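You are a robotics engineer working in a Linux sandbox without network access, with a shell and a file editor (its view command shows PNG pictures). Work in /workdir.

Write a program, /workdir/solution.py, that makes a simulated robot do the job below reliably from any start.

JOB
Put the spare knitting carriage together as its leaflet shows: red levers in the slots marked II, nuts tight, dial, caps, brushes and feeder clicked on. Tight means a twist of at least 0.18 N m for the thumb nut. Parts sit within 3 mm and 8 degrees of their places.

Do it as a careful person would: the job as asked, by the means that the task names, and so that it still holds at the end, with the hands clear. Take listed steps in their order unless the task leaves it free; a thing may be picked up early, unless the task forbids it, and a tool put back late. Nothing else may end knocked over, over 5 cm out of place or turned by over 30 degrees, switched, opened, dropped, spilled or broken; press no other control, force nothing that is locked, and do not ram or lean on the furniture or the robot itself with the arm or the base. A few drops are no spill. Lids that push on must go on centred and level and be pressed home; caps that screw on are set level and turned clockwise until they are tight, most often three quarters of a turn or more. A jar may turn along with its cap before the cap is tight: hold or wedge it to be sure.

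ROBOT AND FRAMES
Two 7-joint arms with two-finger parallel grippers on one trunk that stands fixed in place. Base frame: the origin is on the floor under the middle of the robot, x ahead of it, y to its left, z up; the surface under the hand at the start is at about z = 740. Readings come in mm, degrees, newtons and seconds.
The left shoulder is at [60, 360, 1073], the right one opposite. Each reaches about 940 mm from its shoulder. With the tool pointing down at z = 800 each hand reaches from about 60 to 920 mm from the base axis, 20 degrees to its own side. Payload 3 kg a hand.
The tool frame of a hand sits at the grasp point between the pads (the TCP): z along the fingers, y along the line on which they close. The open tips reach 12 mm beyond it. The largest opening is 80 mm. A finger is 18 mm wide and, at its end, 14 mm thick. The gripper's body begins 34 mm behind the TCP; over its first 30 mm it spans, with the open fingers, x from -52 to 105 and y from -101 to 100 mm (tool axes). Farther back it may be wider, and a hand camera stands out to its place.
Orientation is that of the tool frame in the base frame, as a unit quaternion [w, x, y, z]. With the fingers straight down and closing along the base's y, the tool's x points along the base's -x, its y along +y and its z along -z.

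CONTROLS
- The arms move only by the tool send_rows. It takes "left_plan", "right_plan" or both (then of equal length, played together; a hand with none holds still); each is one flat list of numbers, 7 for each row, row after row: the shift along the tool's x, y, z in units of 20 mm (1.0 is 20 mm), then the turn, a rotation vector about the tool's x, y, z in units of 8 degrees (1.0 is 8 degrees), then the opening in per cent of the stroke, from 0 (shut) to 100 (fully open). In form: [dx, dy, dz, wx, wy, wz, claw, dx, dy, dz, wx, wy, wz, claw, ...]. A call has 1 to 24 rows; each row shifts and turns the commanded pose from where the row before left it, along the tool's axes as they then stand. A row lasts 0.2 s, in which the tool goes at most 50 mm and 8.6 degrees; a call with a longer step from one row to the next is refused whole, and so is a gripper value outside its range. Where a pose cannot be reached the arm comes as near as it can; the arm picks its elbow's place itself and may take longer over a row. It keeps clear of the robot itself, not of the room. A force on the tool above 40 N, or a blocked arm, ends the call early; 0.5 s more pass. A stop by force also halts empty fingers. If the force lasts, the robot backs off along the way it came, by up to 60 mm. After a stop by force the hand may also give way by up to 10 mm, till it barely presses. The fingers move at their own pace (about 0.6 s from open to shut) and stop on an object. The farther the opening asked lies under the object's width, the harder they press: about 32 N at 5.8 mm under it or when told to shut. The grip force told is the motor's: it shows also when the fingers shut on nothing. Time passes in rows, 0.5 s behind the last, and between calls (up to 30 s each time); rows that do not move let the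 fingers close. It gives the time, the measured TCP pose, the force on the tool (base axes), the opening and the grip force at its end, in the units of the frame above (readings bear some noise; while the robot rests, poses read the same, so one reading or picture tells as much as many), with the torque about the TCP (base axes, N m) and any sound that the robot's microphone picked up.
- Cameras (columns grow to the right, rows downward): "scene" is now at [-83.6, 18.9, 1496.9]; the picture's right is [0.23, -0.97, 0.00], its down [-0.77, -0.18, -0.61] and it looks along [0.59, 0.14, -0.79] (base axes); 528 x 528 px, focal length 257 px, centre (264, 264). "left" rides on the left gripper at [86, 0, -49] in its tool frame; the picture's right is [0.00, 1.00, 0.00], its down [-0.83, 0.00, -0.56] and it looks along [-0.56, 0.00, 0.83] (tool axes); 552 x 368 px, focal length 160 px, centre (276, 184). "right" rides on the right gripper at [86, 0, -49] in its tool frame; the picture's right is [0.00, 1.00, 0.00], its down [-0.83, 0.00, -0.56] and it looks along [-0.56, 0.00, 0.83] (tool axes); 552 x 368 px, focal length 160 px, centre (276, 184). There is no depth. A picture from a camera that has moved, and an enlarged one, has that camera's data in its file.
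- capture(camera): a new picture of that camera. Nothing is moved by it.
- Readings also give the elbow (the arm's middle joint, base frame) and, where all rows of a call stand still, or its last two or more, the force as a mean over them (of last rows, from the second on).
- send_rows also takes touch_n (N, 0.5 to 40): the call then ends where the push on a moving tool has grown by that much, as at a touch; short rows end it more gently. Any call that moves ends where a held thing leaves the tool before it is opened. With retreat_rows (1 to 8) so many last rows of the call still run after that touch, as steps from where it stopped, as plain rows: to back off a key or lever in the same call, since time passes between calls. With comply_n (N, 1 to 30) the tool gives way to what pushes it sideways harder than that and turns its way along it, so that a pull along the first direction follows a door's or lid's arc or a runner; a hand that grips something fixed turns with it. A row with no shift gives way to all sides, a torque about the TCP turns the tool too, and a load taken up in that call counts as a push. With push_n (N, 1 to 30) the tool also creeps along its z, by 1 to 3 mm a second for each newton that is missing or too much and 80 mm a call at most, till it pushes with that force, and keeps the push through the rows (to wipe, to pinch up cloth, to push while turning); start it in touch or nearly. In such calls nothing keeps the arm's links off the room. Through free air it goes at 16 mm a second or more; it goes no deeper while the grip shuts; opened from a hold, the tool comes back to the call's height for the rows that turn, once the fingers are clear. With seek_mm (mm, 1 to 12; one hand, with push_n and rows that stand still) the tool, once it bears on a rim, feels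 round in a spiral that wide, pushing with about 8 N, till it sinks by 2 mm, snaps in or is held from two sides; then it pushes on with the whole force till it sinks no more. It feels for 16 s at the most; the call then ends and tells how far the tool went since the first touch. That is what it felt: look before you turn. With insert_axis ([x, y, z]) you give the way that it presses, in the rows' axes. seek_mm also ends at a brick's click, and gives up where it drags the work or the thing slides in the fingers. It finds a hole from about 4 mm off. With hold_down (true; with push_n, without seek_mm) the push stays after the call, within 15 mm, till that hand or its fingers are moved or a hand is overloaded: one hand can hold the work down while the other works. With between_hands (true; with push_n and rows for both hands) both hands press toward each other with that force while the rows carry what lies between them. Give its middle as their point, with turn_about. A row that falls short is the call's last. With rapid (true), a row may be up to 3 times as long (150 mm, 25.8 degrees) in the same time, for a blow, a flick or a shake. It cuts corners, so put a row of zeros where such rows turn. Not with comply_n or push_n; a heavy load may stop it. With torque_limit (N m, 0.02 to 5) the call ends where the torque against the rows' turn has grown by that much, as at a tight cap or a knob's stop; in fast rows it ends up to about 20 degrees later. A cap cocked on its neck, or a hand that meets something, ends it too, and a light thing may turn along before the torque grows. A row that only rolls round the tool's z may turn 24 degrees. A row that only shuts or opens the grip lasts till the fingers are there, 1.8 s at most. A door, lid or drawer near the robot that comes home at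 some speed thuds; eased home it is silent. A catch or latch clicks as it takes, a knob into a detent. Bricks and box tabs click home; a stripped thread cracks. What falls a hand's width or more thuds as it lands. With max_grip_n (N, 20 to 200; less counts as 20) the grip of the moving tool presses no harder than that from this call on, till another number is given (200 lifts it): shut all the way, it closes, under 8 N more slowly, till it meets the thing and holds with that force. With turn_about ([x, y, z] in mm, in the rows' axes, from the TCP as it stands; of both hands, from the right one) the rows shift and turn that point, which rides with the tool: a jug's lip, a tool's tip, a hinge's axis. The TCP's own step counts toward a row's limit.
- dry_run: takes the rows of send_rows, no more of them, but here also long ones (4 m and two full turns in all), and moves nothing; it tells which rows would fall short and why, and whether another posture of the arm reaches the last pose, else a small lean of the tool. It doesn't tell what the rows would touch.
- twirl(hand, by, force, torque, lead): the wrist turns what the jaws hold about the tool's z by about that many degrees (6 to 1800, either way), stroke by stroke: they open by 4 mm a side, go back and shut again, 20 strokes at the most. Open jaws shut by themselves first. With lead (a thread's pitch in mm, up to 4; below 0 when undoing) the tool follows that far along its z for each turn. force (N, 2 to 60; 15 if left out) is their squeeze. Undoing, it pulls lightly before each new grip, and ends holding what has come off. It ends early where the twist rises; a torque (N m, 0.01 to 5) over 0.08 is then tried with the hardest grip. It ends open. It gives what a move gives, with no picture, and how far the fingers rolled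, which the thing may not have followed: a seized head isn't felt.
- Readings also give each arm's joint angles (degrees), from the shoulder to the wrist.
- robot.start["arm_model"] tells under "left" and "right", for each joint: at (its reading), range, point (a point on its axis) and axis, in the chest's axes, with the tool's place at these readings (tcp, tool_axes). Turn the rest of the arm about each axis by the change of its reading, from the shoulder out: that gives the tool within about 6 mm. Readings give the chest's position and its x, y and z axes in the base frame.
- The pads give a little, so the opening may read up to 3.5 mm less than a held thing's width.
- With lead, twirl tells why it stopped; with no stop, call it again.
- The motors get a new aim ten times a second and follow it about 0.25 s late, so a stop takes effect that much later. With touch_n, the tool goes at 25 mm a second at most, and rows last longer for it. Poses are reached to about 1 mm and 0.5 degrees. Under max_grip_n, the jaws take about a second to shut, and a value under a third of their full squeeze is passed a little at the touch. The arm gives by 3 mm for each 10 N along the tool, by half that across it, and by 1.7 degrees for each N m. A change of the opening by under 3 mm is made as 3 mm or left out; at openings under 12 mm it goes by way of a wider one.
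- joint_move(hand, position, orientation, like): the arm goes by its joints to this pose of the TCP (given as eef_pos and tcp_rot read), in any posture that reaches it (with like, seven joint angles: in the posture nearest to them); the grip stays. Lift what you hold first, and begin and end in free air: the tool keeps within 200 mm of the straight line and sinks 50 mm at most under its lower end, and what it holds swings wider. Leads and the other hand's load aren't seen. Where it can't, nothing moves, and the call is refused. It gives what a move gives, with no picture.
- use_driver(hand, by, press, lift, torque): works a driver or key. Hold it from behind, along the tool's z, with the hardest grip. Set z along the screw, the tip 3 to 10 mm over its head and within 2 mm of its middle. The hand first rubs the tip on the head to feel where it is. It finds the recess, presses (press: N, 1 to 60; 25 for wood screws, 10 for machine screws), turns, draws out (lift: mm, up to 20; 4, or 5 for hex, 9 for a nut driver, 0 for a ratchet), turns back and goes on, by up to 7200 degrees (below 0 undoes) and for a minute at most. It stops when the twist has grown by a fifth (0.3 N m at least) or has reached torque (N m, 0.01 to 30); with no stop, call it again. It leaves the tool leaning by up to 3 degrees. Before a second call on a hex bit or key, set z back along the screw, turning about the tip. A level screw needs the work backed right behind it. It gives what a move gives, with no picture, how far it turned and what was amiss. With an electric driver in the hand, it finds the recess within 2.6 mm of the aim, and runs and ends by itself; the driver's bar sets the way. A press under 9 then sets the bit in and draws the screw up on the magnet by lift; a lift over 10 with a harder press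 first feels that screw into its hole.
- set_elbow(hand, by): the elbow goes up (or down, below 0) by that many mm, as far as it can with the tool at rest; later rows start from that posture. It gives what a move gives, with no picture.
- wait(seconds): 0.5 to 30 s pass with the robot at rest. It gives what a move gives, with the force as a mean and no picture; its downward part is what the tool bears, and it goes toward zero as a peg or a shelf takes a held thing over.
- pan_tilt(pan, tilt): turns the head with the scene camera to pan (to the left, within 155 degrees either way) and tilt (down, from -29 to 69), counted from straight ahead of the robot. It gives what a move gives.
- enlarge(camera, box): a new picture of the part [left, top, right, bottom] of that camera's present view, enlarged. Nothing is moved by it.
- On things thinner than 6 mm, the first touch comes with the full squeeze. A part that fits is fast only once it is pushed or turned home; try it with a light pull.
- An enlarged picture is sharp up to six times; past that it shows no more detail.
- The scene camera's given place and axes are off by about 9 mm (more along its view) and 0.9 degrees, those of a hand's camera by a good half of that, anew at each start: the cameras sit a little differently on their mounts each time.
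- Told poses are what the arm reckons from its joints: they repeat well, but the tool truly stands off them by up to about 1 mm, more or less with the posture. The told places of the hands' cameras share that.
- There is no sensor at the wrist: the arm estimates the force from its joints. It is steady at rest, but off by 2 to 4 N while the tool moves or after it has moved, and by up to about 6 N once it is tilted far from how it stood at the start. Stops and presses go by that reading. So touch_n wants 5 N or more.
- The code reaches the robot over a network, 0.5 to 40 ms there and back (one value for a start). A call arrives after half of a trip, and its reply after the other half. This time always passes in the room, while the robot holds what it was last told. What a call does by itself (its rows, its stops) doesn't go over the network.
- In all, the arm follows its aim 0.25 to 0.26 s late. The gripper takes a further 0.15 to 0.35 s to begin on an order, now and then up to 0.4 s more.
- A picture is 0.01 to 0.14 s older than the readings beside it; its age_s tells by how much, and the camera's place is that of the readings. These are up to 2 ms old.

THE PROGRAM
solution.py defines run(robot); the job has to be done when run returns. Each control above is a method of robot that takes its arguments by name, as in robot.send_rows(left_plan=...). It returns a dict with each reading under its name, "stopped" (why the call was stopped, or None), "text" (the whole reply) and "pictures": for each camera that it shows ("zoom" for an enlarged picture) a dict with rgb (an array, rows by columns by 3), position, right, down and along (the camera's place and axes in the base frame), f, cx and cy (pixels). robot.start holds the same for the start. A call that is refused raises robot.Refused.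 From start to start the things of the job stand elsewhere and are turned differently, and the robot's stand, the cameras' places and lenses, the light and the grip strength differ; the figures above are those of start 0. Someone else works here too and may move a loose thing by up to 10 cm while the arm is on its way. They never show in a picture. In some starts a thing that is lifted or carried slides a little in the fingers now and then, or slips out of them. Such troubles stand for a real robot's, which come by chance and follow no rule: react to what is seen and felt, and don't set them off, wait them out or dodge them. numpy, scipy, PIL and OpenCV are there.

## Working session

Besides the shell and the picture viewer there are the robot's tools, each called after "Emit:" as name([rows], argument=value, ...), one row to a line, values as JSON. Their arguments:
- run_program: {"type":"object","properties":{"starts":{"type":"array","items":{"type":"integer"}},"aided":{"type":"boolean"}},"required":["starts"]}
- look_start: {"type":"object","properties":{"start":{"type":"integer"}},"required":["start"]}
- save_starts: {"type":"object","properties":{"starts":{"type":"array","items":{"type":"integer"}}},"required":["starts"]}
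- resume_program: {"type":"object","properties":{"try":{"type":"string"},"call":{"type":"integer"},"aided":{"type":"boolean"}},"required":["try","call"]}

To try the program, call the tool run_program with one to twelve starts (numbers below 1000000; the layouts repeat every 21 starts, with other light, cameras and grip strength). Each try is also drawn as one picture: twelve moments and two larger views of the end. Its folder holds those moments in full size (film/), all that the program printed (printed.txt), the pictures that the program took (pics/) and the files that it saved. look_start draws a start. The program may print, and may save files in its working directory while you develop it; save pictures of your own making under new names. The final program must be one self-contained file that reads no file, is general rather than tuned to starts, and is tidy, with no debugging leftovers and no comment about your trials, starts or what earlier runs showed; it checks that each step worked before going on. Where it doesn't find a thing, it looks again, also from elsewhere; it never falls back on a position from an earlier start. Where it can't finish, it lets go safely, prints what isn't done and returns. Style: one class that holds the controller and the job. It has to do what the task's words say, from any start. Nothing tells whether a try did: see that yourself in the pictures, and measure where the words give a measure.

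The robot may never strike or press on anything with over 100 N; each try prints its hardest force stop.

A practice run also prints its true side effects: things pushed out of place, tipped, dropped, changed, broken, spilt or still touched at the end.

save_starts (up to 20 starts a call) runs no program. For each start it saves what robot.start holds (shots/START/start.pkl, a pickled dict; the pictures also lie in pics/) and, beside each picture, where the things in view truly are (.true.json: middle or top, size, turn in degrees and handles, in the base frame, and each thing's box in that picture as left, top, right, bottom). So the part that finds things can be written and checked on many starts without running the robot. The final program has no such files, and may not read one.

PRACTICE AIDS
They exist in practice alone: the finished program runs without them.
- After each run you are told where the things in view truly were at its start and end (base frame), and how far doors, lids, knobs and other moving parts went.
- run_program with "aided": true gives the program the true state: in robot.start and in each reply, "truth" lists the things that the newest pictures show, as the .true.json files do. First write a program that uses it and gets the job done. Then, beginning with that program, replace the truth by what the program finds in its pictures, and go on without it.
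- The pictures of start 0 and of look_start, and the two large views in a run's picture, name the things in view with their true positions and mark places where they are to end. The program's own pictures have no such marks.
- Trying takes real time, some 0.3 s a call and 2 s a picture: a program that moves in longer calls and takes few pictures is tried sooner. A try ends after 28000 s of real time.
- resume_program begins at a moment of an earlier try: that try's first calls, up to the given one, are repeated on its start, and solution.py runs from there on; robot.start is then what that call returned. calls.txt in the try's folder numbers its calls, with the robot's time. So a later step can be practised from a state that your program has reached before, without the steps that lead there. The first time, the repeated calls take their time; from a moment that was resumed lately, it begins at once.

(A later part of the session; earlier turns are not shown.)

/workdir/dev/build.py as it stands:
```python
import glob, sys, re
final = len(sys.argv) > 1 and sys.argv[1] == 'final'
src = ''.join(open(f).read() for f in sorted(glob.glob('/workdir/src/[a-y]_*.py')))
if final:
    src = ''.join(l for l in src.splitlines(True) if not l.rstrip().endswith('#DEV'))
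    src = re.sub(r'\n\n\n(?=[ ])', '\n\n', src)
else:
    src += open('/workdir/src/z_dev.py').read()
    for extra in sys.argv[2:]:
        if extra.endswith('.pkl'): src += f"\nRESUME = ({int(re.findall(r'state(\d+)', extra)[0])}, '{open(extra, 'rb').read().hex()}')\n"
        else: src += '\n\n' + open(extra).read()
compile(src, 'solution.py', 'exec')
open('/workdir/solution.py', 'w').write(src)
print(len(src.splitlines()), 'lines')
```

```bash
cd /workdir && cp -r src dev/src_v11 && python3 dev/build.py final && wc -l solution.py && awk 'length>120' solution.py | head; grep -n "note(\|inject\|checkpoint\|DEV\|pickle\|open(" solution.py | head; python3 -c "import ast;ast.parse(open('solution.py').read());import solution;print('ok')"; python3 -m pyflakes solution.py 2>&1 | head; grep -n "^class \|^def " solution.py
```

```text
2255 lines
2255 solution.py
ok
python3.13: No module named pyflakes
14:def pose(position=(0, 0, 0), turn=(0, 0, 0)):
22:def flat(x, y, z=0.0, yaw=0.0):
26:def inv(T):
33:def apply(T, points):
37:def turn_of(T):
41:def yaw_of(T):
45:def tilt_of(T):
49:def wrap(angle):
53:def unit(v):
58:def lifted(T, dz):
62:def at_height(T, z):
66:def nudged(T, change):
73:def turned_about(point, turn):
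77:def between(A, B, share):
82:def distance(A, B):
86:def angle_between(A, B):
92:def rect(x0, x1, y0, y1):
96:def circle(radius, x=0.0, y=0.0, sides=36):
101:def grown(outline, by):
109:def ring(outline, z):
113:def loft(rings, creases=True, solid=True, polarity=0):
138:def prism(outline, z0, z1, **style):
142:def block(outline, z0, z1, bevel, **style):
151:def lathe(profile, x=0.0, y=0.0, sides=36, **style):
155:def rim(inner, width, z0, z1, lead=0.01, depth=0.01, **style):
162:def mark(outline, z, facing=1.0):
170:def join(*shapes):
176:def without_edges(shape, unwanted):
182:def moved(shape, T):
190:def hidden(points, eye, solids, margin):
204:def visible_edges(shape, eye, count):
234:def make_view(picture, hand, wood=None):
243:def project(view, points):
248:def pixels_at(image, uv):
253:def in_picture(view, uv, border=3):
258:def edge_samples(view, shape, T, count):
276:def match_edges(view, shape, T, reach, count):
302:def fit_edges(views, shape, poses_of, sigma, reaches, count=250, first=None):
335:def edge_maps(view, spread):
350:def colour_mask(view, colour):
361:def wood_of(pictures):
367:def score_shifts(view, camera, shape, T, shifts, step, mask):
403:def lattice(xs, ys, zs):
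407:def grid_within(radius, step):
414:def search_shape(view, camera, shape, colour, places, step, attitudes, most=1):
441:def seen_from_above(views, area, height):
461:def trapezoid(x0, half0, x1, half1, y=0.0):
465:def turned_part(radius, z0, z1, chamfer, x=0.0, y=0.0, **style):
469:def pockets():
478:def base_shape():
486:def lever_shape(width):
491:def cover_shape():
498:def handle_shape():
506:def sinker_shape():
516:def grip(x, y, yaw, width, face, tips=None, skew=0):
526:def fallen_grip(y, z, roll, width, face, yaw=0):
531:def lever_grips(width):
538:def round_grip(width, face, tips):
542:def points_on(shape, gap=5.0):
549:def kind(shape, colour, grips, spin=360, ends='unlike'):
615:def grounded(name, T):
621:def lying(name, up):
627:def settled(name, T):
640:def pushed(name, T, height):
648:def turnings_due(name, T):
654:def on_wide_end(name, T):
659:def good_turn(name, T, rest):
665:def resting(name):
679:def rocked(name, T, turn):
687:def attitudes(name, fallen=False, leaning=False):
700:def middle_of(thing):
704:def cloud_of(thing):
708:def upward(thing):
713:def solids_of(things):
717:def footprint(thing):
721:def misplacement(name, T, goal):
728:def overlap(one, other):
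733:def leaflet_steps(slot):
776:def hand_pose(position, yaw, pitch=0.0):
781:def hand_pieces(opening):
799:def hand_shape(opening):
805:def hand_cloud(opening):
819:def shoulder(hand):
823:def nearer_hand(point):
827:def bearing(hand, point):
833:def arm_posture(hand, T):
842:def spare_reach(hand, T):
846:def wrist_cloud(hand, T):
852:def wrist_roll(hand, T):
860:def middle_yaw(hand, position):
864:def rolls(angle, opening):
870:def slid(held, change):
882:def hold_at(name, way, pitch, roll, skew, fetching):
901:def tight_holds(plain, high):
915:def holds(name, fetching):
937:def passes(name, T, way):
943:def deepest_bites(way, hand, taken, released, opening):
962:def turning_holds(name, up):
993:def can_be_turned(name, up):
1007:class Trouble(Exception):
1011:class Unreachable(Trouble):
1015:class Missing(Trouble):
1019:class Dropped(Exception):
1023:def cost_of(plan):
1027:def hand_poses(plan):
1034:def without(things, thing):
1038:class Job:
2254:def run(robot):
```

```bash
cd /workdir && cat > dev/lint.py <<'EOF'
import ast,re,sys,collections,builtins
src=open('/workdir/solution.py').read()
t=ast.parse(src)
names=collections.Counter()
for n in ast.walk(t):
    if isinstance(n,ast.Name) and isinstance(n.ctx,ast.Load): names[n.id]+=1
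    if isinstance(n,ast.Attribute) and isinstance(n.ctx,ast.Load): names[n.attr]+=1
defs=[]
for n in t.body:
    if isinstance(n,(ast.FunctionDef,ast.ClassDef)):
        defs.append(n.name)
        if isinstance(n,ast.ClassDef):
            defs+= [m.name for m in n.body if isinstance(m,ast.FunctionDef)]
    elif isinstance(n,ast.Assign):
        for x in ast.walk(n):
            if isinstance(x,ast.Name) and isinstance(x.ctx,ast.Store): defs.append(x.id)
    elif isinstance(n,(ast.Import,ast.ImportFrom)):
        defs+=[(a.asname or a.name).split('.')[0] for a in n.names]
print('unused top-level:',[d for d in defs if not names[d] and d not in('run','__init__')])
# attributes of self stored but never loaded, loaded but never stored/defined
st=set();ld=set()
for n in ast.walk(t):
    if isinstance(n,ast.Attribute) and isinstance(n.value,ast.Name) and n.value.id=='self':
        (st if isinstance(n.ctx,ast.Store) else ld).add(n.attr)
print('stored never loaded',st-ld,'| loaded never defined',ld-st-set(defs))
# locals
import symtable
def walk(tab,path):
    for s in tab.get_symbols():
        if tab.get_type()=='function':
            if s.is_global() and s.get_name() not in defs and not hasattr(builtins,s.get_name()): print('undefined',path,s.get_name())
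    for c in tab.get_children(): walk(c,path+[c.get_name()])
walk(symtable.symtable(src,'s','exec'),[])
for f in ast.walk(t):
    if isinstance(f,ast.FunctionDef):
        stored={x.id for x in ast.walk(f) if isinstance(x,ast.Name) and isinstance(x.ctx,ast.Store)}|{a.arg for a in f.args.args}
        loaded={x.id for x in ast.walk(f) if isinstance(x,ast.Name) and isinstance(x.ctx,ast.Load)}
        u=stored-loaded-{'_','self'}
        if u: print('unused local',f.name,u)
EOF
python3 dev/lint.py; grep -n "#" solution.py | head -60; grep -n "print(" solution.py; sed -n 1,13p solution.py
```

```text
unused top-level: ['_']
stored never loaded set() | loaded never defined set()
unused local wrist_roll {'x', 'y'}
unused local measure_hold {'shares'}
12:# ---------------------------------------------------------------- poses (4 x 4 matrices, mm and degrees)
90:# ---------------------------------------------------------------- shapes
221:# ---------------------------------------------------------------- pictures
223:# Brightness and two colour differences, in which shadows change little.
226:# Colours against the wood's: red over green, green over blue, and a quarter of the brightness (all logarithmic).
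309:    sigma = np.append(sigma, 0.08)      # the last unknown is how much all contours seem grown
459:# ---------------------------------------------------------------- the kit (each part: origin on its underside)
602:# What the hands keep clear of: the base on its board, the wall behind it, and the leaflet with its box.
610:# Left of the base stand the sinker plate's wooden rest and, beyond this many mm, another kit.
761:SLOTS = (-9, 6)     # x of the two slots for a hold lever
762:THREAD = 6.0        # how far a nut runs down its stud, a mm to the turn
763:NUT_TIPS = 15.5     # how high over the base the fingertips stay on a nut, to clear the sinker plate's flange
764:NUT_CLEAR, NUT_LIGHT = 33.0, 21.0       # openings at which the fingers pass round a nut, and hold it lightly
765:TIGHT = 0.22        # N m; 0.18 are asked for, and the reading is noisy
768:# ---------------------------------------------------------------- the robot's hands
875:RELEASE = 8.0       # by how much the fingers open to let a fitted part go
876:# The hand's pitch as it takes a fallen part and as it sets it down.
879:PUSH, DRAW = 22.0, 55.0     # how far the fingertips push a part that they cannot take, or draw one from afar
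952:    if low > 5:     # the part may be wider below the face
997:# ---------------------------------------------------------------- the controller and the job
1001:# Pairs of places from which the left and the right hand look over the table.
1004:PATIENCE = 40       # how many moves and searches may go by without another part being fitted
1046:        self.mount = {hand: np.eye(4) for hand in HANDS}      # how each camera truly sits, against its told pose
1053:        self.carrying = None        # the plan whose thing is in the fingers
1054:        self.shunned = []           # hands and poses that have led to trouble
1057:    # ------------------------------------------------------------ moving
1233:    # ------------------------------------------------------------ looking
1289:    # ------------------------------------------------------------ the first look round
1431:    # ------------------------------------------------------------ looking for a part that is astray
1504:            faint = part['colour'] == 'pale' and self.over_base(lead)       # pale on pale
1575:    # ------------------------------------------------------------ planning
1720:                stroke[2] = depth + 2       # the side that is pushed has to rise
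1792:    # ------------------------------------------------------------ picking up
1896:    # ------------------------------------------------------------ putting down and fitting
1917:            if thing['kind'] != 'handle':       # a hand that leans sideways has tipped the thing a little
1971:            # The joints lag a little behind their aim; the last stretch allows for that.
2008:    # ------------------------------------------------------------ the nuts
2111:    # ------------------------------------------------------------ the job
717:def footprint(thing):
730:    return cv2.intersectConvexConvex(footprint(one), footprint(other))[0] > 60
2247:            print(f'Giving up: {trouble}.')
2251:        print('Not done: ' + ', '.join(undone) + '.' if undone else 'The carriage is put together.')
import collections
import contextlib
import functools
import itertools

import cv2
import numpy as np
from scipy.spatial import ConvexHull
from scipy.spatial.transform import Rotation


# ---------------------------------------------------------------- poses (4 x 4 matrices, mm and degrees)
```

```bash
cd /workdir && sed -n 1000,1420p solution.py
```

```text
PARKED = {'left': (590, 560, 1100), 'right': (590, -520, 1100)}
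# Pairs of places from which the left and the right hand look over the table.
OVERVIEWS = [((390, 400, 1170), (390, -230, 1170)), ((540, 520, 1130), (540, -400, 1130)),
             ((430, 250, 1130), (480, -110, 1130))]
PATIENCE = 40       # how many moves and searches may go by without another part being fitted


class Trouble(Exception):
    """A step did not go as it should."""


class Unreachable(Trouble):
    """The arm has no way to a pose, and has not set out."""


class Missing(Trouble):
    """A part was not found anywhere."""


class Dropped(Exception):
    """The fingers have lost what they held."""


def cost_of(plan):
    return plan['cost'] if plan else np.inf


def hand_poses(plan):
    """Where a plan needs room for the hand."""
    if 'stroke' in plan:
        return [pose(share * plan['stroke']) @ plan['start'] for share in (0, 0.5, 1)]
    return [T @ plan['hold'] for T in [plan['start']] + [plan['goal']] * (not plan['fetching'])]


def without(things, thing):
    return [other for other in things if other is not thing]


class Job:
    def __init__(self, robot):
        self.robot = robot
        self.now = robot.start
        self.claw = {hand: 80.0 for hand in HANDS}
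        self.aim = {hand: self.tcp(hand) for hand in HANDS}
        self.lens = {hand: make_view(robot.start['pictures'][hand], hand) for hand in HANDS}
        self.told_mount = {hand: inv(self.tcp(hand)) @ self.lens[hand]['told'] for hand in HANDS}
        self.mount = {hand: np.eye(4) for hand in HANDS}      # how each camera truly sits, against its told pose
        self.pictures_taken = {hand: 1 for hand in HANDS}
        self.wood = {hand: None for hand in HANDS}
        self.table = 740.0
        self.base = self.leaflet = None
        self.steps = leaflet_steps(SLOTS[0])
        self.loose, self.fitted = [], []
        self.carrying = None        # the plan whose thing is in the fingers
        self.shunned = []           # hands and poses that have led to trouble
        self.heard = ''

    # ------------------------------------------------------------ moving

    def tcp(self, hand):
        w, x, y, z = self.now[hand + '_tcp_rot']
        return pose(self.now[hand + '_eef_pos'], Rotation.from_quat([x, y, z, w]).as_rotvec(degrees=True))

    def width(self, hand):
        return self.now[hand + '_gripper_width']

    def rows(self, hand, path, pace, turn=8.0):
        """Rows that take the tool through the poses, at most pace mm and turn degrees in each."""
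        rows, at = [], self.aim[hand]
        for goal in path:
            start, count = at, int(max(distance(at, goal) / pace, angle_between(at, goal) / turn)) + 1
            for k in range(1, count + 1):
                after = between(start, goal, k / count)
                change, at = inv(at) @ after, after
                rows.append([*change[:3, 3] / 20, *turn_of(change) / 8, self.claw[hand] / 0.8])
        return rows

    def still(self, hand, count):
        return [[0, 0, 0, 0, 0, 0, self.claw[hand] / 0.8]] * count

    def send(self, hand, rows, **options):
        """Plays the rows and tells why they were stopped, if they were."""
        for k in range(0, len(rows), 24):
            self.now = self.robot.send_rows(**{hand + '_plan': np.ravel(rows[k:k + 24]).tolist()}, **options)
            self.heard += self.now.get('heard') or ''
            for row in np.array(rows[k:k + 24]):
                self.aim[hand] = self.aim[hand] @ pose(20 * row[:3], 8 * row[3:6])
            stopped = self.now['stopped']
            if not stopped and not options and distance(self.aim[hand], self.tcp(hand)) > 8:
                stopped = 'the arm fell short'
            if stopped or 'push_n' in options:
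                self.aim[hand] = self.tcp(hand)
            if self.carrying and self.carrying['hand'] == hand:
                if 'left the tool' in (stopped or '') or self.width(hand) < 2:
                    raise Dropped(f"the {self.carrying['thing']['kind']} slipped out of the fingers")
            if stopped:
                return stopped
        return None

    def move(self, hand, path, pace=40.0, **options):
        return self.send(hand, self.rows(hand, path, pace) + self.still(hand, 1), **options)

    def rise(self, hand, by):
        """Takes the hand straight up, slowly at first."""
        self.move(hand, [lifted(self.aim[hand], 8)], 4)
        self.move(hand, [lifted(self.aim[hand], by - 8)], 20)

    def set_claw(self, hand, opening):
        self.claw[hand] = float(np.clip(opening, 0, 80))
        self.send(hand, self.still(hand, 3))

    def heights(self, things, bulk=BASE_BULK):
        """Height maps of the table with these things on it: with a small and with a generous margin round them."""
        solids = solids_of(things) + moved(bulk, self.base)['solids'] + moved(LEAFLET_BULK, self.leaflet)['solids']
        grid = np.full(MAP_SIZE, self.table, np.float32)
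        for corners in sorted((solid['corners'] for solid in solids), key=lambda c: c[:, 2].max()):
            outline = cv2.convexHull(np.round((corners[:, :2] - MAP_CORNER)[:, ::-1]).astype(np.int32))
            cv2.fillConvexPoly(grid, outline, float(corners[:, 2].max()))
        return [cv2.dilate(grid, cv2.getStructuringElement(cv2.MORPH_ELLIPSE, (size, size))) for size in (3, 15)]

    def surroundings(self, thing=None):
        return self.heights(without(self.loose + self.fitted, thing))

    def over_base(self, thing):
        x, y, _ = apply(inv(self.base), middle_of(thing))
        return bool(abs(x) < 110 and abs(y) < 145)

    @staticmethod
    def height_at(grid, points):
        cells = np.clip(np.round(points[..., :2] - MAP_CORNER).astype(int), 0, np.subtract(MAP_SIZE, 1))
        return grid[cells[..., 0], cells[..., 1]]

    def headroom(self, grid, T, cloud):
        """How far the points, given in the frame T, could sink before one meets something."""
        points = apply(T, cloud)
        return float((points[:, 2] - self.height_at(grid, points)).min())

    def fits(self, hand, T, opening, grids, room=1.0):
        """What speaks against having the hand at T, as a cost; infinite if it cannot be there."""
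        (reach, bend, roll), cloud = arm_posture(hand, T), hand_cloud(round(opening))
        if T[2, 2] > -0.5 or not 1.5 < reach < 497 or bend < -20:
            return np.inf
        if any(self.headroom(grids[0], T, points) < room for points in (cloud[::20], cloud)):
            return np.inf
        roll, upright_roll = abs(roll), abs(wrist_roll(hand, T)[0])
        roll = max(min(roll, upright_roll), roll - min(0.3 * reach, 20))
        if roll > 156 or self.headroom(grids[1], T, wrist_cloud(hand, T)) < 5:
            return np.inf
        cramped = self.headroom(grids[1], T, cloud) < room
        tried = sum(max(0, 30 - angle_between(T, other)) for who, other in self.shunned
                    if who == hand and distance(T, other) < 40)
        strained = 0.3 * max(0, 25 - reach) + 0.1 * max(0, roll - 130, -bend) + max(0, upright_roll - 156)
        return 8 * cramped + tried + strained + 0.02 * roll

    @contextlib.contextmanager
    def trying(self, hand, T):
        """If what follows runs into trouble, poses like this one cost more from then on."""
        try:
            yield
        except Trouble:
            self.shunned.append((hand, T))
            raise

    def route(self, hand, goal, grids, cloud, bend):
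        """Poses from here to the goal, bent toward the robot, each as high as the things below require."""
        start = self.aim[hand]
        (roll0, lean0), (roll1, lean1) = wrist_roll(hand, start), wrist_roll(hand, goal)
        count = int(max(distance(start, goal) + 2 * bend, 3 * abs(roll1 - roll0),
                        3 * np.linalg.norm(lean1 - lean0)) / 10) + 2
        path, needed = [], []
        for share in np.linspace(0, 1, count):
            position = start[:3, 3] + share * (goal[:3, 3] - start[:3, 3]) - (bend * np.sin(np.pi * share), 0, 0)
            yaw = middle_yaw(hand, position) + roll0 + share * (roll1 - roll0)
            T = pose(position, lean0 + share * (lean1 - lean0)) @ flat(0, 0, 0, yaw) @ DOWN
            for _ in range(2):
                short = min(15, spare_reach(hand, start), spare_reach(hand, goal)) - spare_reach(hand, T)
                T[:2, 3] -= max(short, 0) * unit((position - shoulder(hand))[:2])
            points = np.concatenate([cloud, wrist_cloud(hand, T)])
            room = self.headroom(grids[1], T, points)
            if room < -150:
                room = self.headroom(grids[0], T, points)
            path.append(T)
            needed.append(T[2, 3] + max(0, 10 - room))
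        apart = np.abs(np.subtract.outer(np.arange(count), np.arange(count)))
        needed = (np.array(needed) - 8.0 * np.maximum(apart - 1, 0)).max(1)
        needed = np.minimum(np.maximum.accumulate(needed), np.maximum.accumulate(needed[::-1])[::-1])
        return [at_height(T, z) for T, z in zip(path, needed)] + [goal]

    def in_reach(self, hand, path):
        rows = self.rows(hand, path[:-1:len(path) // 22 + 1] + path[-1:], 4000, 360)
        reply = self.robot.dry_run(**{hand + '_plan': np.ravel(rows).tolist()})
        return 'fall short' not in reply['text']

    def travel(self, hand, goal):
        """Goes to a pose in free air, over whatever is in the way."""
        load = self.carrying['thing'] if self.carrying and self.carrying['hand'] == hand else None
        cloud = hand_cloud(round(max(self.width(hand), self.claw[hand])))
        grids = self.surroundings(load)
        if load:
            part = KINDS[load['kind']]
            shadow = apply(self.tcp(hand) @ load['held'], part['cloud'])
            shadow[:, 2] = shadow[:, 2].min() - part['sag']
            cloud = np.concatenate([cloud, apply(load['held'], part['cloud']), apply(inv(self.tcp(hand)), shadow)])
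        (x0, y0), _, (x1, y1), _ = apply(self.base, REST_ZONE)[:, :2].astype(int) - MAP_CORNER.astype(int)
        grids[1][x0:x1, y0:y1] = np.maximum(grids[1][x0:x1, y0:y1], self.table + REST_HEIGHT)
        routes = [self.route(hand, goal, grids, cloud, bend) for bend in (0, 60, 130, 220)]
        tops = [max(T[2, 3] for T in path) for path in routes]
        order = sorted(range(len(routes)), key=lambda k: tops[k] + 0.6 * len(routes[k]))
        path = next((routes[k] for k in order if tops[k] < self.table + 480 and self.in_reach(hand, routes[k])), None)
        if not path:
            raise Unreachable(f'the {hand} hand has no way to {goal[:3, 3].round()}')
        stopped = self.move(hand, path[:-2:2 if load else 4] + path[-2:], 25 if load else 48)
        if not stopped and distance(self.tcp(hand), goal) > 3:
            self.aim[hand] = self.tcp(hand)
            stopped = self.move(hand, [goal], 10)
        if stopped or distance(self.tcp(hand), goal) > 6:
            raise Trouble(f'the {hand} hand did not arrive ({stopped})')
        self.aim[hand] = between(self.aim[hand], self.tcp(hand), 0.3)

    def park(self, hand):
        if distance(self.tcp(hand), hand_pose(PARKED[hand], 0)) > 30:
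            self.travel(hand, hand_pose(PARKED[hand], 0))

    def use(self, hand):
        """Takes the other hand out of this one's way, and untwists this arm if its elbow has wandered."""
        self.park(HANDS[hand == 'left'])
        if abs(self.now[hand + '_joint angles'][2]) > 50:
            self.park(hand)
            with contextlib.suppress(self.robot.Refused):
                self.now = self.robot.joint_move(hand=hand, position=list(PARKED[hand]), orientation=[0, 0, 1, 0],
                                                 like=[-18, 5, 0, 110, 0, 65, -18])
                self.aim[hand] = self.tcp(hand)

    # ------------------------------------------------------------ looking

    def camera(self, view):
        return view['told'] @ self.mount[view['hand']] @ view['turn']

    def photograph(self, hand, points, margin=0.0, screens=()):
        """A picture by this hand's camera, enlarged to the points (base frame) and a margin round them.

        The gripper hides part of the view, and so may the things that are given as screens.
        """
        lens, eye = self.lens[hand], self.told_mount[hand] @ self.mount[hand]
        to_camera = inv(self.tcp(hand) @ eye)
        seen = apply(to_camera, points)
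        uv, pad = project(lens, seen), margin * lens['f'] / np.maximum(seen[:, 2:], 30)
        full = np.array(lens['rgb'].shape[1::-1])
        low, high = np.clip((uv - pad).min(0), 0, full), np.clip((uv + pad).max(0), 0, full)
        half = full / 2 * np.clip(((high - low) / full).max(), 1 / 6, 1)
        middle = np.clip((low + high) / 2, half, full - half)
        box = np.round([*middle - half, *middle + half]).astype(int).tolist()
        view = make_view(self.robot.enlarge(camera=hand, box=box)['pictures']['zoom'], hand, self.wood[hand])
        view['screens'] = (moved(hand_shape(round(self.width(hand))), inv(eye))['solids']
                           + solids_of([dict(thing, pose=to_camera @ thing['pose']) for thing in screens]))
        if self.pictures_taken[hand] < 12:
            self.pictures_taken[hand] += 1
            self.told_mount[hand] = between(self.told_mount[hand], inv(self.tcp(hand)) @ view['told'],
                                            1 / self.pictures_taken[hand])
        view['tcp'] = view['told'] @ inv(self.told_mount[hand])
        self.aim[hand] = between(self.aim[hand], view['tcp'], 0.5)
        return view

    def score(self, views, name, T, shifts=np.zeros((1, 3)), step=2):
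        """How well the pictures show such a part at T, moved by each of the shifts."""
        part = KINDS[name]
        return sum(score_shifts(view, self.camera(view), part['shape'], T, shifts, step,
                                colour_mask(view, part['colour'])) for view in views) / len(views)

    def best_of(self, views, name, poses, shifts, step):
        """The poses, each at the best of the shifts, as (score, pose) and best first."""
        table = [self.score(views, name, T, shifts, step) for T in poses]
        return sorted(((scores.max(), pose(shifts[scores.argmax()]) @ T) for scores, T in zip(table, poses)),
                      key=lambda option: -option[0])

    def refine(self, views, shape, T, sigma, reaches, count=250):
        """A shape's pose, fitted to the pictures from a guess, and the share of its edges that they confirm."""
        cameras = [inv(self.camera(view)) for view in views]
        change, shares = fit_edges(views, shape, lambda x: [C @ nudged(T, x) for C in cameras], sigma, reaches, count)
        return nudged(T, change), float(np.mean(shares))

    def pinpoint(self, view, shape, T, *settings):
        """Refines a pose in one picture; if that confirms little, also from guesses a few mm to each side."""
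        first = self.refine([view], shape, T, *settings)
        if first[1] > 0.65:
            return first
        others = [self.refine([view], shape, pose((x, y, 0)) @ T, *settings) for x, y in circle(3, sides=6)]
        return max([first] + others, key=lambda option: option[1] + 0.1 * (option is first))

    # ------------------------------------------------------------ the first look round

    def overview(self, hand):
        """The table below and ahead of a hand that is held high, as one picture from above."""
        x, y = self.tcp(hand)[:2, 3]
        views = [self.photograph(hand, ring(rect(*xs, *ys), self.table))
                 for xs in ((x - 130, x + 210), (x + 160, 1000)) for ys in ((y - 360, y + 30), (y - 30, y + 360))]
        if self.wood[hand] is None:
            self.wood[hand] = views[0]['wood'] = wood_of([view['rgb'] for view in views])
        return seen_from_above(views, ((round(x) - 150, 1060), (round(y) - 420, round(y) + 420)), self.table)

    def find_base(self):
        """Places the carriage base roughly, and gives the overviews in which it was found."""
        level = self.table + BASE_HEIGHT
        places = np.concatenate([grid_within(330, 4) + (650, 150, level + z) for z in (-14, 0, 14)])
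        for viewpoints in OVERVIEWS:
            for hand, viewpoint in zip(HANDS, viewpoints):
                self.move(hand, [hand_pose(viewpoint, 0, -7)], 48)
            views = [self.overview(hand) for hand in HANDS]
            found = [(score, T, view) for view in views for score, T in search_shape(
                view, self.camera(view), BASE, None, places, 4, [flat(0, 0, 0, yaw) for yaw in range(-12, 13, 3)])]
            score, T, view = max(found, key=lambda f: f[0], default=(0, None, None))
            if score > 0.55:
                T = self.refine([view], BASE, T, (4, 4, 5, 0.05, 0.05, 2), (4, 2.5, 1.5))[0]
                self.base = flat(*T[:2, 3], level, yaw_of(T))
                return views
        raise Trouble('the carriage base was not found')

    def find_leaflet(self, views):
        """Places the leaflet, which stands behind the base."""
        shifts, found = grid_within(100, 3), []
        for yaw in range(-10, 11):
            T = self.base @ flat(170, 0, -BASE_HEIGHT, yaw)
            scores = sum(score_shifts(view, self.camera(view), LEAFLET_FOOT, T, shifts, 8, colour_mask(view, 'pale'))
                         for view in views)
            found.append((scores.max(), pose(shifts[scores.argmax()]) @ T))
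        T = max(found, key=lambda f: f[0])[1]
        self.leaflet = self.refine(views, LEAFLET_FOOT, T, (4, 4, 0.1, 0.02, 0.02, 1), (5, 3, 2))[0]

    def views_of_base(self, hand):
        """Yields pictures of the base from several sides, each with the base's pose in the camera's frame."""
        self.use(hand)
        grids, corners = self.surroundings(), apply(self.base, ring(rect(-94, 84, -126, 126), 0))
        facing, side = bearing(hand, self.base[:3, 3]), np.sign(WRIST_MIDDLE[hand])
        places = np.concatenate([grid_within(36, 2) + (0, 0, z) for z in range(-28, 29, 7)]) + self.base[:3, 3]
        for yaw, pitch in ((-60, 10), (0, -15), (0, 15), (70, 0), (130, 15), (30, 0), (-30, -10), (100, 25)):
            attitude = hand_pose((0, 0, 0), facing + side * yaw, pitch)
            eye = attitude @ self.told_mount[hand]
            T = pose(self.base[:3, 3] - 210 * unit(eye[:3, 2] + (0, 0, -0.7)) - eye[:3, 3]) @ attitude
            T[:2, 3] -= max(0, 25 - spare_reach(hand, T)) * 1.1 * unit((T[:3, 3] - shoulder(hand))[:2])
            if self.fits(hand, T, 80, grids, 15) == np.inf or T[2, 3] < self.table + 110:
                continue
            with contextlib.suppress(Unreachable):
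                self.travel(hand, T)
                view = self.photograph(hand, corners, 10)
                for _, T in search_shape(view, self.camera(view), BASE, None, places, 2,
                                         [flat(0, 0, 0, yaw_of(self.base) + turn) for turn in (-1.5, 0, 1.5)]):
                    T, share = self.refine([view], BASE, T, (4, 4, 6, 1, 1, 1.5), (3, 3, 2, 1.2, 0.8), 500)
                    if share > 0.6:
                        yield view, inv(self.camera(view)) @ T

    def calibrate(self, hand):
        """Learns how a hand's camera sits on its mount, from views of the base; the left hand also places the base."""
        sightings = list(itertools.islice(self.views_of_base(hand), 5))
        if len(sightings) < 2:
            raise Trouble(f'the {hand} camera did not get a good view of the base')
        views, poses = zip(*sightings)
        level = flat(*self.base[:2, 3], self.table + BASE_HEIGHT, yaw_of(self.base))

        def poses_of(x):
            return [inv(view['told'] @ pose(x[:3], x[3:6])) @ nudged(level, x[6:]) for view in views]

        placed = (15, 15, 0.5, 0.05, 0.05, 2) if hand == 'left' else (0.8, 0.8, 0.5, 0.05, 0.05, 0.2)
        x, _ = fit_edges(views, BASE, poses_of, (6, 6, 9, 1, 1, 1, *placed), (1, 1, 0.8, 0.6), 500, poses)
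        self.mount[hand] = pose(x[:3], x[3:6])
        if hand == 'left':
            self.base = nudged(level, x[6:])
            self.table = self.base[2, 3] - BASE_HEIGHT
        return views

    def slot_marked_two(self, views):
        """Which slot is marked II: the one with more red at its outer end."""
        def red(slot):
            x, y = np.meshgrid(slot + np.arange(-6, 6.1, 0.4), np.r_[-122:-114, 115:123])
            points, total = apply(self.base, np.stack([x, y, 0 * x], -1)), 0
            for view in views:
                log = np.log(pixels_at(view['rgb'], project(view, apply(inv(self.camera(view)), points))) + 8)
                tint = log[..., 0] - log[..., 1]
                total += (tint - tint.min(1, keepdims=True)).mean()
            return total

        return max(SLOTS, key=red)

    def ground(self, thing=None):
        """A height map of what is broad enough for a thing to lie on."""
        cores = cv2.erode(self.heights(without(self.fitted, thing), BOARD_AND_WALL)[0], np.ones((23, 23)))
        return cv2.dilate(cores, np.ones((15, 15)))

    def places_in_view(self, view, places, ground, highest):
        """Those of the places, set on the ground, where the camera could see a part of this kit.

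        Highest is how far over the table they may be.
        """
        places = np.column_stack([places[:, :2], self.height_at(ground, places)])
        bulk = moved(LEAFLET, self.leaflet)['solids'] + moved(BOARD, self.base)['solids']
        return places[~hidden(places + (0, 0, 15), self.camera(view)[:3, 3], bulk, 1)
                      & (places[:, 1] < self.base[1, 3] + OTHER_KIT) & (places[:, 2] < self.table + highest)]

    def candidates(self, view, name, most, fallen=False):
        """Where an overview seems to show such a part, as (score, thing) and best first."""
        part, found = KINDS[name], []
        step = 3 if part['size'] < 100 else 5
        places = self.places_in_view(view, grid_within(560, step) + (620, view['told'][1, 3], 0), self.ground(),
                                     65 if fallen else 1)
        for _, T in search_shape(view, self.camera(view), part['shape'], part['colour'], places, step,
                                 attitudes(name, fallen), most):
            lean = 3.0 if name == 'sinker plate' else 0.1
            T = self.refine([view], part['shape'], T, (4, 4, 0.5 + lean, lean, lean, 8), (step + 1, 2, 1.2), 120)[0]
            sunk = max(0, self.table - apply(T, part['cloud'])[:, 2].min())
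            found.append((self.score([view], name, T)[0], dict(kind=name, pose=lifted(T, sunk))))
        return sorted(found, key=lambda f: -f[0])

    def take_stock(self, views):
        """Lists the loose parts that the overviews show."""
        wanted = collections.Counter(step['kind'] for step in self.steps)
        found = [f for view in views for name in wanted for f in self.candidates(view, name, wanted[name] + 1)]
        for score, thing in sorted(found, key=lambda f: -f[0]):
            if wanted[thing['kind']] and score > 0.35 and not any(overlap(thing, other) for other in self.loose):
                wanted[thing['kind']] -= 1
                self.loose.append(thing)
        for name in wanted.elements():
            with contextlib.suppress(Trouble):
```

```bash
cd /workdir && grep -n -A7 "^def wrist_roll" solution.py; grep -n -A22 "def measure_hold" solution.py; sed -n 2111,2256p solution.py; grep -n "^_\|, _ =\| _, " solution.py | sed -n 1,3p
```

```text
852:def wrist_roll(hand, T):
853-    """The hand's roll, counted from the middle of the wrist's range, and its lean as a level rotation vector."""
854-    x, y, z, w = Rotation.from_matrix((T @ DOWN)[:3, :3]).as_quat()
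855-    yaw = np.degrees(2 * np.arctan2(z, w))
856-    roll = arm_posture(hand, T)[2]
857-    return roll + wrap(yaw - middle_yaw(hand, T[:3, 3]) - roll), turn_of(T @ DOWN @ flat(0, 0, 0, -yaw))
858-
859-
1847:    def measure_hold(self, plan, above):
1848-        """Works out how a thing sits in the fingers, from pictures of it before and after they closed."""
1849-        thing = plan['thing']
1850-        view = self.photograph(plan['hand'], cloud_of(thing), 5)
1851-        tcp, before = view['tcp'], thing['pose']
1852-        expected = inv(tcp) @ before
1853-        expected = pose((0, -(expected @ plan['hold'])[1, 3], 0)) @ expected
1854-
1855-        def held(x):
1856-            return inv(tcp) @ pose(x[:3]) @ tcp @ slid(expected, x[3:])
1857-
1858-        def poses_of(x):
1859-            return [inv(self.camera(above)) @ pose(x[:3]) @ before, inv(self.camera(view)) @ tcp @ held(x)]
1860-
1861-        x, shares = fit_edges([above, view], KINDS[thing['kind']]['shape'], poses_of,
1862-                              (1, 1, 1, 0.5, 0.5, 0.2, 1, 1, 3), (2, 1.2, 0.8, 0.6))
1863-        thing['held'] = held(x)
1864-        thing['clarity'], thing['looked'] = self.in_hand(view, thing['kind'], thing['held'])
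1865-
1866-    def in_hand(self, view, name, held):
1867-        """How well one picture shows a held part near this pose in the tool's frame, and the pose that suits best."""
1868-        eye = inv(self.camera(view)) @ view['tcp']
1869-        x, shares = fit_edges([view], KINDS[name]['shape'], lambda x: [eye @ slid(held, x)],
    # ------------------------------------------------------------ the job

    def uncovered(self):
        """The fitted parts that only lie in their places, with nothing on them."""
        return [thing for k, thing in enumerate(self.fitted) if thing['step']['how'] == 'lay'
                and not any(overlap(thing, later) for later in self.fitted[k + 1:])]

    def push(self, plan):
        """Pushes or draws a thing, if its pose is from a close look; in any case it is looked for afterwards."""
        thing, hand, start, drawing = plan['thing'], plan['hand'], plan['start'], plan['opening'] > 0
        thing['astray'] = True
        if not thing.pop('located', False):
            return
        self.use(hand)
        self.claw[hand] = plan['opening']
        self.shunned.append((hand, start))
        self.travel(hand, lifted(start, 40))
        touched = self.move(hand, [lifted(start, 24), lifted(start, -4 * drawing)], 2, touch_n=8)
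        if drawing or not touched:
            self.move(hand, [pose(plan['stroke']) @ self.aim[hand]], 2, touch_n=9)
            self.move(hand, [between(self.aim[hand], start, 0.15)], 2)
        self.rise(hand, 50)
        self.doubt_neighbours(thing)

    def carry_out(self, plan, step=None):
        thing = plan['thing']
        if thing.pop('step', None):
            self.fitted, self.loose = without(self.fitted, thing), self.loose + [thing]
        if 'stroke' in plan:
            return self.push(plan)
        if not self.grasp(plan):
            return
        if plan['fetching']:
            self.put_down(plan)
        else:
            self.insert(plan, step)

    def fit(self, step):
        """Makes the next move toward fitting a step's part."""
        if not any(thing['kind'] == step['kind'] for thing in self.loose):
            self.find(step['kind'])
        things = [thing for thing in self.loose if thing['kind'] == step['kind']]
        plan = min((self.plan_with_neighbours(thing, self.place_of(step)) for thing in things), key=cost_of)
        if not plan:
            for thing in things:
                thing['astray'] = True
            raise Trouble(f"the fingers cannot get at the {step['kind']}")
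        self.carry_out(plan, step)

    def clear_away(self, thing):
        plan = self.plan_with_neighbours(thing, None)
        if plan:
            self.carry_out(plan)
        else:
            thing['in the way'] = thing['astray'] = self.over_base(thing) and not self.seated(thing)

    def check_fitted(self, thing):
        """Takes a second look at a fitted part, and counts it as loose again if it is found out of its place."""
        place = thing['pose']
        if self.locate(thing, (0, 80, -80)) and misplacement(thing['kind'], thing['pose'], place) > 1.2:
            self.fitted = without(self.fitted, thing)
            self.loose.append({'kind': thing['kind'], 'pose': thing['pose'], 'in the way': True})
        thing.update(pose=place, doubtful=False)

    def doubt_neighbours(self, thing):
        """Notes which of the parts that only lie in their places a thing may have hit."""
        for other in self.uncovered():
            near = np.linalg.norm((middle_of(other) - middle_of(thing))[:2]) < 40 + KINDS[thing['kind']]['size'] / 2
            if near and other['step']['entry'] < 5:
                other['doubtful'] = True

    def after_knock(self):
        thing = self.carrying['thing']
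        thing['pose'] = self.tcp(self.carrying['hand']) @ thing['held']
        self.doubt_neighbours(thing)

    def after_drop(self):
        self.after_knock()
        plan, self.carrying = self.carrying, None
        plan['thing']['astray'] = True
        self.rise(plan['hand'], 45)

    def tasks(self):
        """Yields what remains to be done, in order, as words with a method and its subject."""
        if self.carrying:
            yield f"put down the {self.carrying['thing']['kind']}", self.put_down, self.carrying
        for flag, words, method, things in (('astray', 'find', self.search, self.loose),
                                            ('in the way', 'clear away', self.clear_away, self.loose),
                                            ('doubtful', 'check', self.check_fitted, self.fitted)):
            yield from ((f"{words} the {thing['kind']}", method, thing) for thing in things if thing.get(flag))
        nuts = []
        for step in self.steps:
            thing = next((thing for thing in self.fitted if thing['step'] is step), {})
            if not thing:
                yield f"fit a {step['kind']}", self.fit, step
            if step['how'] == 'screw':
                nuts.append(thing)
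                if not thing.get('down'):
                    yield 'run a nut down', self.free_nut if thing.get('caught') else self.run_down, thing
                if len(nuts) == 2:
                    yield from (('tighten a nut', self.tighten, nut) for nut in nuts if not nut.get('tight'))

    def assemble(self):
        """Takes up task after task. One that goes wrong is taken up again, as long as the job gets on."""
        efforts = collections.Counter()
        while task := next(self.tasks(), None):
            words, method, subject = task
            efforts[len(self.fitted)] += 1
            if efforts[len(self.fitted)] > PATIENCE:
                raise Trouble(f'there seems to be no way to {words}')
            try:
                method(subject)
            except Dropped as dropped:
                self.after_drop()
            except (Trouble, self.robot.Refused) as trouble:
                efforts[len(self.fitted)] += isinstance(trouble, Missing) * PATIENCE // 4
                if self.carrying:
                    self.after_knock()

    def clear_hands(self):
        """Sets down whatever is still held, and takes both hands away from the work."""
        failures = Trouble, Dropped, self.robot.Refused
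        if self.carrying:
            with contextlib.suppress(*failures):
                self.put_down(self.carrying)
        for hand in HANDS:
            with contextlib.suppress(*failures):
                if self.leaflet is not None:
                    self.park(hand)

    def run(self):
        try:
            self.survey()
            self.mark_the_rear()
            self.assemble()
        except (Trouble, self.robot.Refused) as trouble:
            print(f'Giving up: {trouble}.')
        finally:
            self.clear_hands()
        undone = [words for words, _, _ in self.tasks()]
        print('Not done: ' + ', '.join(undone) + '.' if undone else 'The carriage is put together.')


def run(robot):
    Job(robot).run()
231:TINTS = np.float32([tint for _, tint in COLOURS])
629:    x, _, z = T[:3, :3] @ (KINDS[name]['shape']['a'] - KINDS[name]['centre']).T
643:    points, (x, _, z) = apply(T, KINDS[name]['cloud']), apply(T, KINDS[name]['centre'])
```

```bash
cd /workdir && grep -n -A3 "except Dropped as dropped" src/*.py; grep -n -A4 "x, shares = fit_edges(\[above, view\]" src/*.py; grep -n "as trouble" -A3 src/*.py; sed -n 1420,1575p solution.py
```

```text
src/e_job.py:672:            except Dropped as dropped:
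src/e_job.py-673-                note('DROPPED', dropped, self.tcp(self.carrying['hand'])[:3, 3])  #DEV
src/e_job.py-674-                self.after_drop()
src/e_job.py-675-            except (Trouble, self.robot.Refused) as trouble:
src/e_job.py:291:        x, shares = fit_edges([above, view], KINDS[thing['kind']]['shape'], poses_of,
src/e_job.py-292-                              (1, 1, 1, 0.5, 0.5, 0.2, 1, 1, 3), (2, 1.2, 0.8, 0.6))
src/e_job.py-293-        thing['held'] = held(x)
src/e_job.py-294-        thing['clarity'], thing['looked'] = self.in_hand(view, thing['kind'], thing['held'])
src/e_job.py-295-        note('held', shares, 'vs plan', (thing['held'] @ plan['hold'])[:3, 3], turn_of(thing['held'] @ plan['hold']))  #DEV
src/e_job.py:675:            except (Trouble, self.robot.Refused) as trouble:
src/e_job.py-676-                note('TROUBLE', words, '-', trouble)  #DEV
src/e_job.py-677-                efforts[len(self.fitted)] += isinstance(trouble, Missing) * PATIENCE // 4
src/e_job.py-678-                if self.carrying:
--
src/e_job.py:699:        except (Trouble, self.robot.Refused) as trouble:
src/e_job.py-700-            print(f'Giving up: {trouble}.')
src/e_job.py-701-        finally:
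src/e_job.py-702-            self.clear_hands()
            with contextlib.suppress(Trouble):
                self.find(name)

    def survey(self):
        views = self.find_base()
        self.find_leaflet(views)
        self.steps = leaflet_steps(self.slot_marked_two(self.calibrate('left')))
        self.calibrate('right')
        self.find_leaflet(views)
        self.take_stock(views)

    # ------------------------------------------------------------ looking for a part that is astray

    def look_over(self, point, turn):
        """Takes the nearer hand to where its camera has a point on the table in view, and gives that hand."""
        hand, grids = nearer_hand(point), self.surroundings()
        T = hand_pose((*point[:2], self.table + 180), bearing(hand, point) + turn) @ pose((5, 0, 0))
        for _ in range(40):
            if spare_reach(hand, T) > 15 and self.fits(hand, T, 80, grids, 15) < 8:
                break
            T[:2, 3] += (10 if spare_reach(hand, T) > 400 else -10) * unit((T[:3, 3] - shoulder(hand))[:2])
        self.use(hand)
        self.claw[hand] = 80
        self.travel(hand, T)
        return hand

    def propped_poses(self, view, name, places, ground):
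        """The likeliest poses of a long part that lies with one end on something high, as (score, pose)."""
        part, leans, found = KINDS[name], np.arange(-30, 31, 6), []
        for level in attitudes(name, True):
            poses = [pose(turn=lean * np.cross(level[:3, 1], (0, 0, 1))) @ level for lean in leans]
            clouds = (places[:, None] * (1, 1, 0) + apply(T, part['cloud'][::12]) for T in poses)
            heights = np.array([(self.height_at(ground, cloud) - cloud[..., 2]).max(1) for cloud in clouds])
            lowest = (heights + [apply(T, part['centre'])[2:] for T in poses]).argmin(0)
            for k in np.unique(lowest[leans[lowest] != 0]):
                spots = np.column_stack([places[:, :2], heights[k]])[lowest == k]
                found += search_shape(view, self.camera(view), part['shape'], part['colour'], spots, 4, [poses[k]])
        return sorted(found, key=lambda f: -f[0])

    def leads(self, hand, thing):
        """A few places round the one known last where a wide picture may show the thing."""
        name, part, centre = thing['kind'], KINDS[thing['kind']], middle_of(thing)
        view = self.photograph(hand, ring(circle(135 + part['size'] / 2, *centre[:2], 12), self.table))
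        ground = self.ground(thing)
        places = self.places_in_view(view, grid_within(135, 4) + centre, ground, 65)
        found = search_shape(view, self.camera(view), part['shape'], part['colour'], places, 4,
                             attitudes(name, True), 10)
        if part['size'] > 100 and all(score < 0.6 for score, _ in found):
            found = self.propped_poses(view, name, places, ground)[:2] + found
        leads = [dict(kind=name, pose=T, views=[], ground=ground) for _, T in found]
        return [lead for lead in leads if not self.accounted_for(lead, thing)][:6 if part['colour'] == 'pale' else 4]

    def accounted_for(self, lead, thing):
        """Whether a lead in the search for a thing only shows another part, whose place is known."""
        return any(np.linalg.norm((middle_of(lead) - middle_of(other)) * (1, 1, 0.8)) < 9
                   for other in without(self.loose + self.fitted, thing) if KINDS[other['kind']]['size'] < 100
                   and not other.get('astray')
                   and (other['kind'] == thing['kind'] or 'step' in other or lead.get('score', 1) < 0.75))

    def shows_bore(self, views, T):
        """Above zero if the pictures show a bore in the underside of a part at T, below zero if they show none."""
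        def brightness(view, radius):
            points = apply(inv(self.camera(view)) @ T, ring(circle(radius), 0))
            return np.median(np.log(pixels_at(view['rgb'], project(view, points[None])).mean(2) + 8))

        return sum(max(0, unit(T[:3, 3] - self.camera(view)[:3, 3]) @ T[:3, 2])
                   * (brightness(view, 6.2) - brightness(view, 2) - 0.2) for view in views)

    def work_out(self, lead, thorough):
        """Finds how the part lies at a lead's place, from the close pictures of it, and notes how well that fits."""
        name, views, part = lead['kind'], lead['views'], KINDS[lead['kind']]
        line = np.arange(-2, 3)
        poses = [pose(middle_of(lead) - apply(T, part['middle'])) @ T for T in attitudes(name, True, thorough)]
        starts, lead['score'] = [], 0
        for _, T in self.best_of(views, name, poses, lattice(*[4 * line] * 2, 5 * line * (len(views) > 1)), 5):
            level = abs(T[2, 2]) > 0.999 and all(abs(tilt_of(T) - tilt_of(other)) > 1 for other in starts)
            if level or len(starts) < 1 + 4 * thorough and all(angle_between(T, other) > 30 for other in starts):
                starts.append(T)
        for T in starts + [lead['pose']]:
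            for angle, step in ((16, 3), (16, 3), (8, 2), (8, 2), (4, 1)):
                poses = [T] + [rocked(name, T, turn * axis) for axis in T[:3, :3].T for turn in (angle, -angle)]
                T = self.best_of(views, name, poses, lattice(*[step * line] * 3), step)[0][1]
            T, share = self.refine(views, part['shape'], T, (3, 3, 3, 8, 8, 8), (2.5, 1.5, 1, 0.7))
            sunk = np.clip(-2 - self.headroom(lead['ground'], T, part['cloud']), 0, 5)
            faint = part['colour'] == 'pale' and self.over_base(lead)       # pale on pale
            score = (share + self.score(views, name, T)[0]) / 2 + 0.06 * (tilt_of(T) < 45) + 0.05 * (faint - sunk)
            if score > lead['score']:
                lead['score'], lead['pose'] = score, T

    def locate(self, thing, turns, enough=0.66):
        """Looks from several sides for a thing near where it was, however it lies. True if it was found."""
        def merit(lead):
            return lead['score'] + 0.2 * (lead['score'] > 0.8 and distance(lead['pose'], thing['pose']) < 4)

        leads = []
        for turn in turns:
            with contextlib.suppress(Unreachable):
                hand = self.look_over(middle_of(leads[0] if leads else thing), turn)
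                leads = leads or self.leads(hand, thing)
                for lead in leads:
                    lead['views'].append(self.photograph(hand, cloud_of(lead), 18))
                    self.work_out(lead, False)
                leads = sorted((lead for lead in leads if not self.accounted_for(lead, thing)), key=merit, reverse=True)
                leads = [lead for lead in leads[:2] if lead['score'] > max(leads[0]['score'] - 0.15, 0.45)]
        for lead in leads:
            if lead['score'] < 0.8 or tilt_of(lead['pose']) > 6:
                self.work_out(lead, True)
        best = max((lead for lead in leads if not self.accounted_for(lead, thing)), key=merit, default=None)
        if not best or best['score'] < enough or len(best['views']) < 2:
            return False
        T, part = best['pose'], KINDS[thing['kind']]
        either_way = T, T @ turned_about(part['middle'], (180, 0, 0))
        if part['ends'] == 'alike':
            T = min(either_way, key=lambda T: tilt_of(T) + 0.3 * angle_between(T, thing['pose']))
        elif part['ends'] == 'bored':
            T = max(either_way, key=lambda T: self.shows_bore(best['views'], T) + 0.1 * (inv(T) @ thing['pose'])[2, 2])
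        thing['pose'] = T
        gap = cloud_of(thing)[:, 2].min() - self.table
        if gap < 2:
            thing['pose'] = flat(*T[:2, 3], self.table, yaw_of(T)) if tilt_of(T) < 4 else lifted(T, -gap)
        self.loose = [other for other in self.loose
                      if other is thing or np.linalg.norm(middle_of(other) - middle_of(thing)) > 6]
        return True

    def scan(self, thing):
        """Looks over the whole table for a thing, from one place after another. True if it was found."""
        known = [other for other in without(self.loose + self.fitted, thing)
                 if KINDS[other['kind']]['size'] < 100 or other['kind'] == thing['kind']]
        for hand, viewpoint in (pair for viewpoints in OVERVIEWS[::-1] for pair in zip(HANDS, viewpoints)):
            self.use(hand)
            self.travel(hand, hand_pose(viewpoint, 0, -7))
            new = [lead for score, lead in self.candidates(self.overview(hand), thing['kind'], 8, True)
                   if score > 0.4 and not any(overlap(lead, other) for other in known)]
            for lead in new[:2]:
                known.append(lead)
                last_seen, thing['pose'] = thing.get('pose'), lead['pose']
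                if self.locate(thing, (0, 80, -80)):
                    return True
                thing['pose'] = last_seen
        return False

    def search(self, thing):
        """Finds a loose thing that is not where it was: close by, or anywhere, or close by on weaker signs."""
        if not (self.locate(thing, (0, 80, -80)) or self.locate(thing, (-110, -35, 45)) or self.scan(thing)
                or self.locate(thing, (25, 120, -60), 0.59)):
            raise Missing(f"a {thing['kind']} was not found")
        thing.update({'astray': False, 'located': True, 'in the way': self.over_base(thing)})

    def find(self, name):
        """Finds a part that is not on the list, and lists it."""
        thing = dict(kind=name)
        if not self.scan(thing):
            raise Missing(f'a {name} was not found')
        self.loose.append(thing)

    # ------------------------------------------------------------ planning
```

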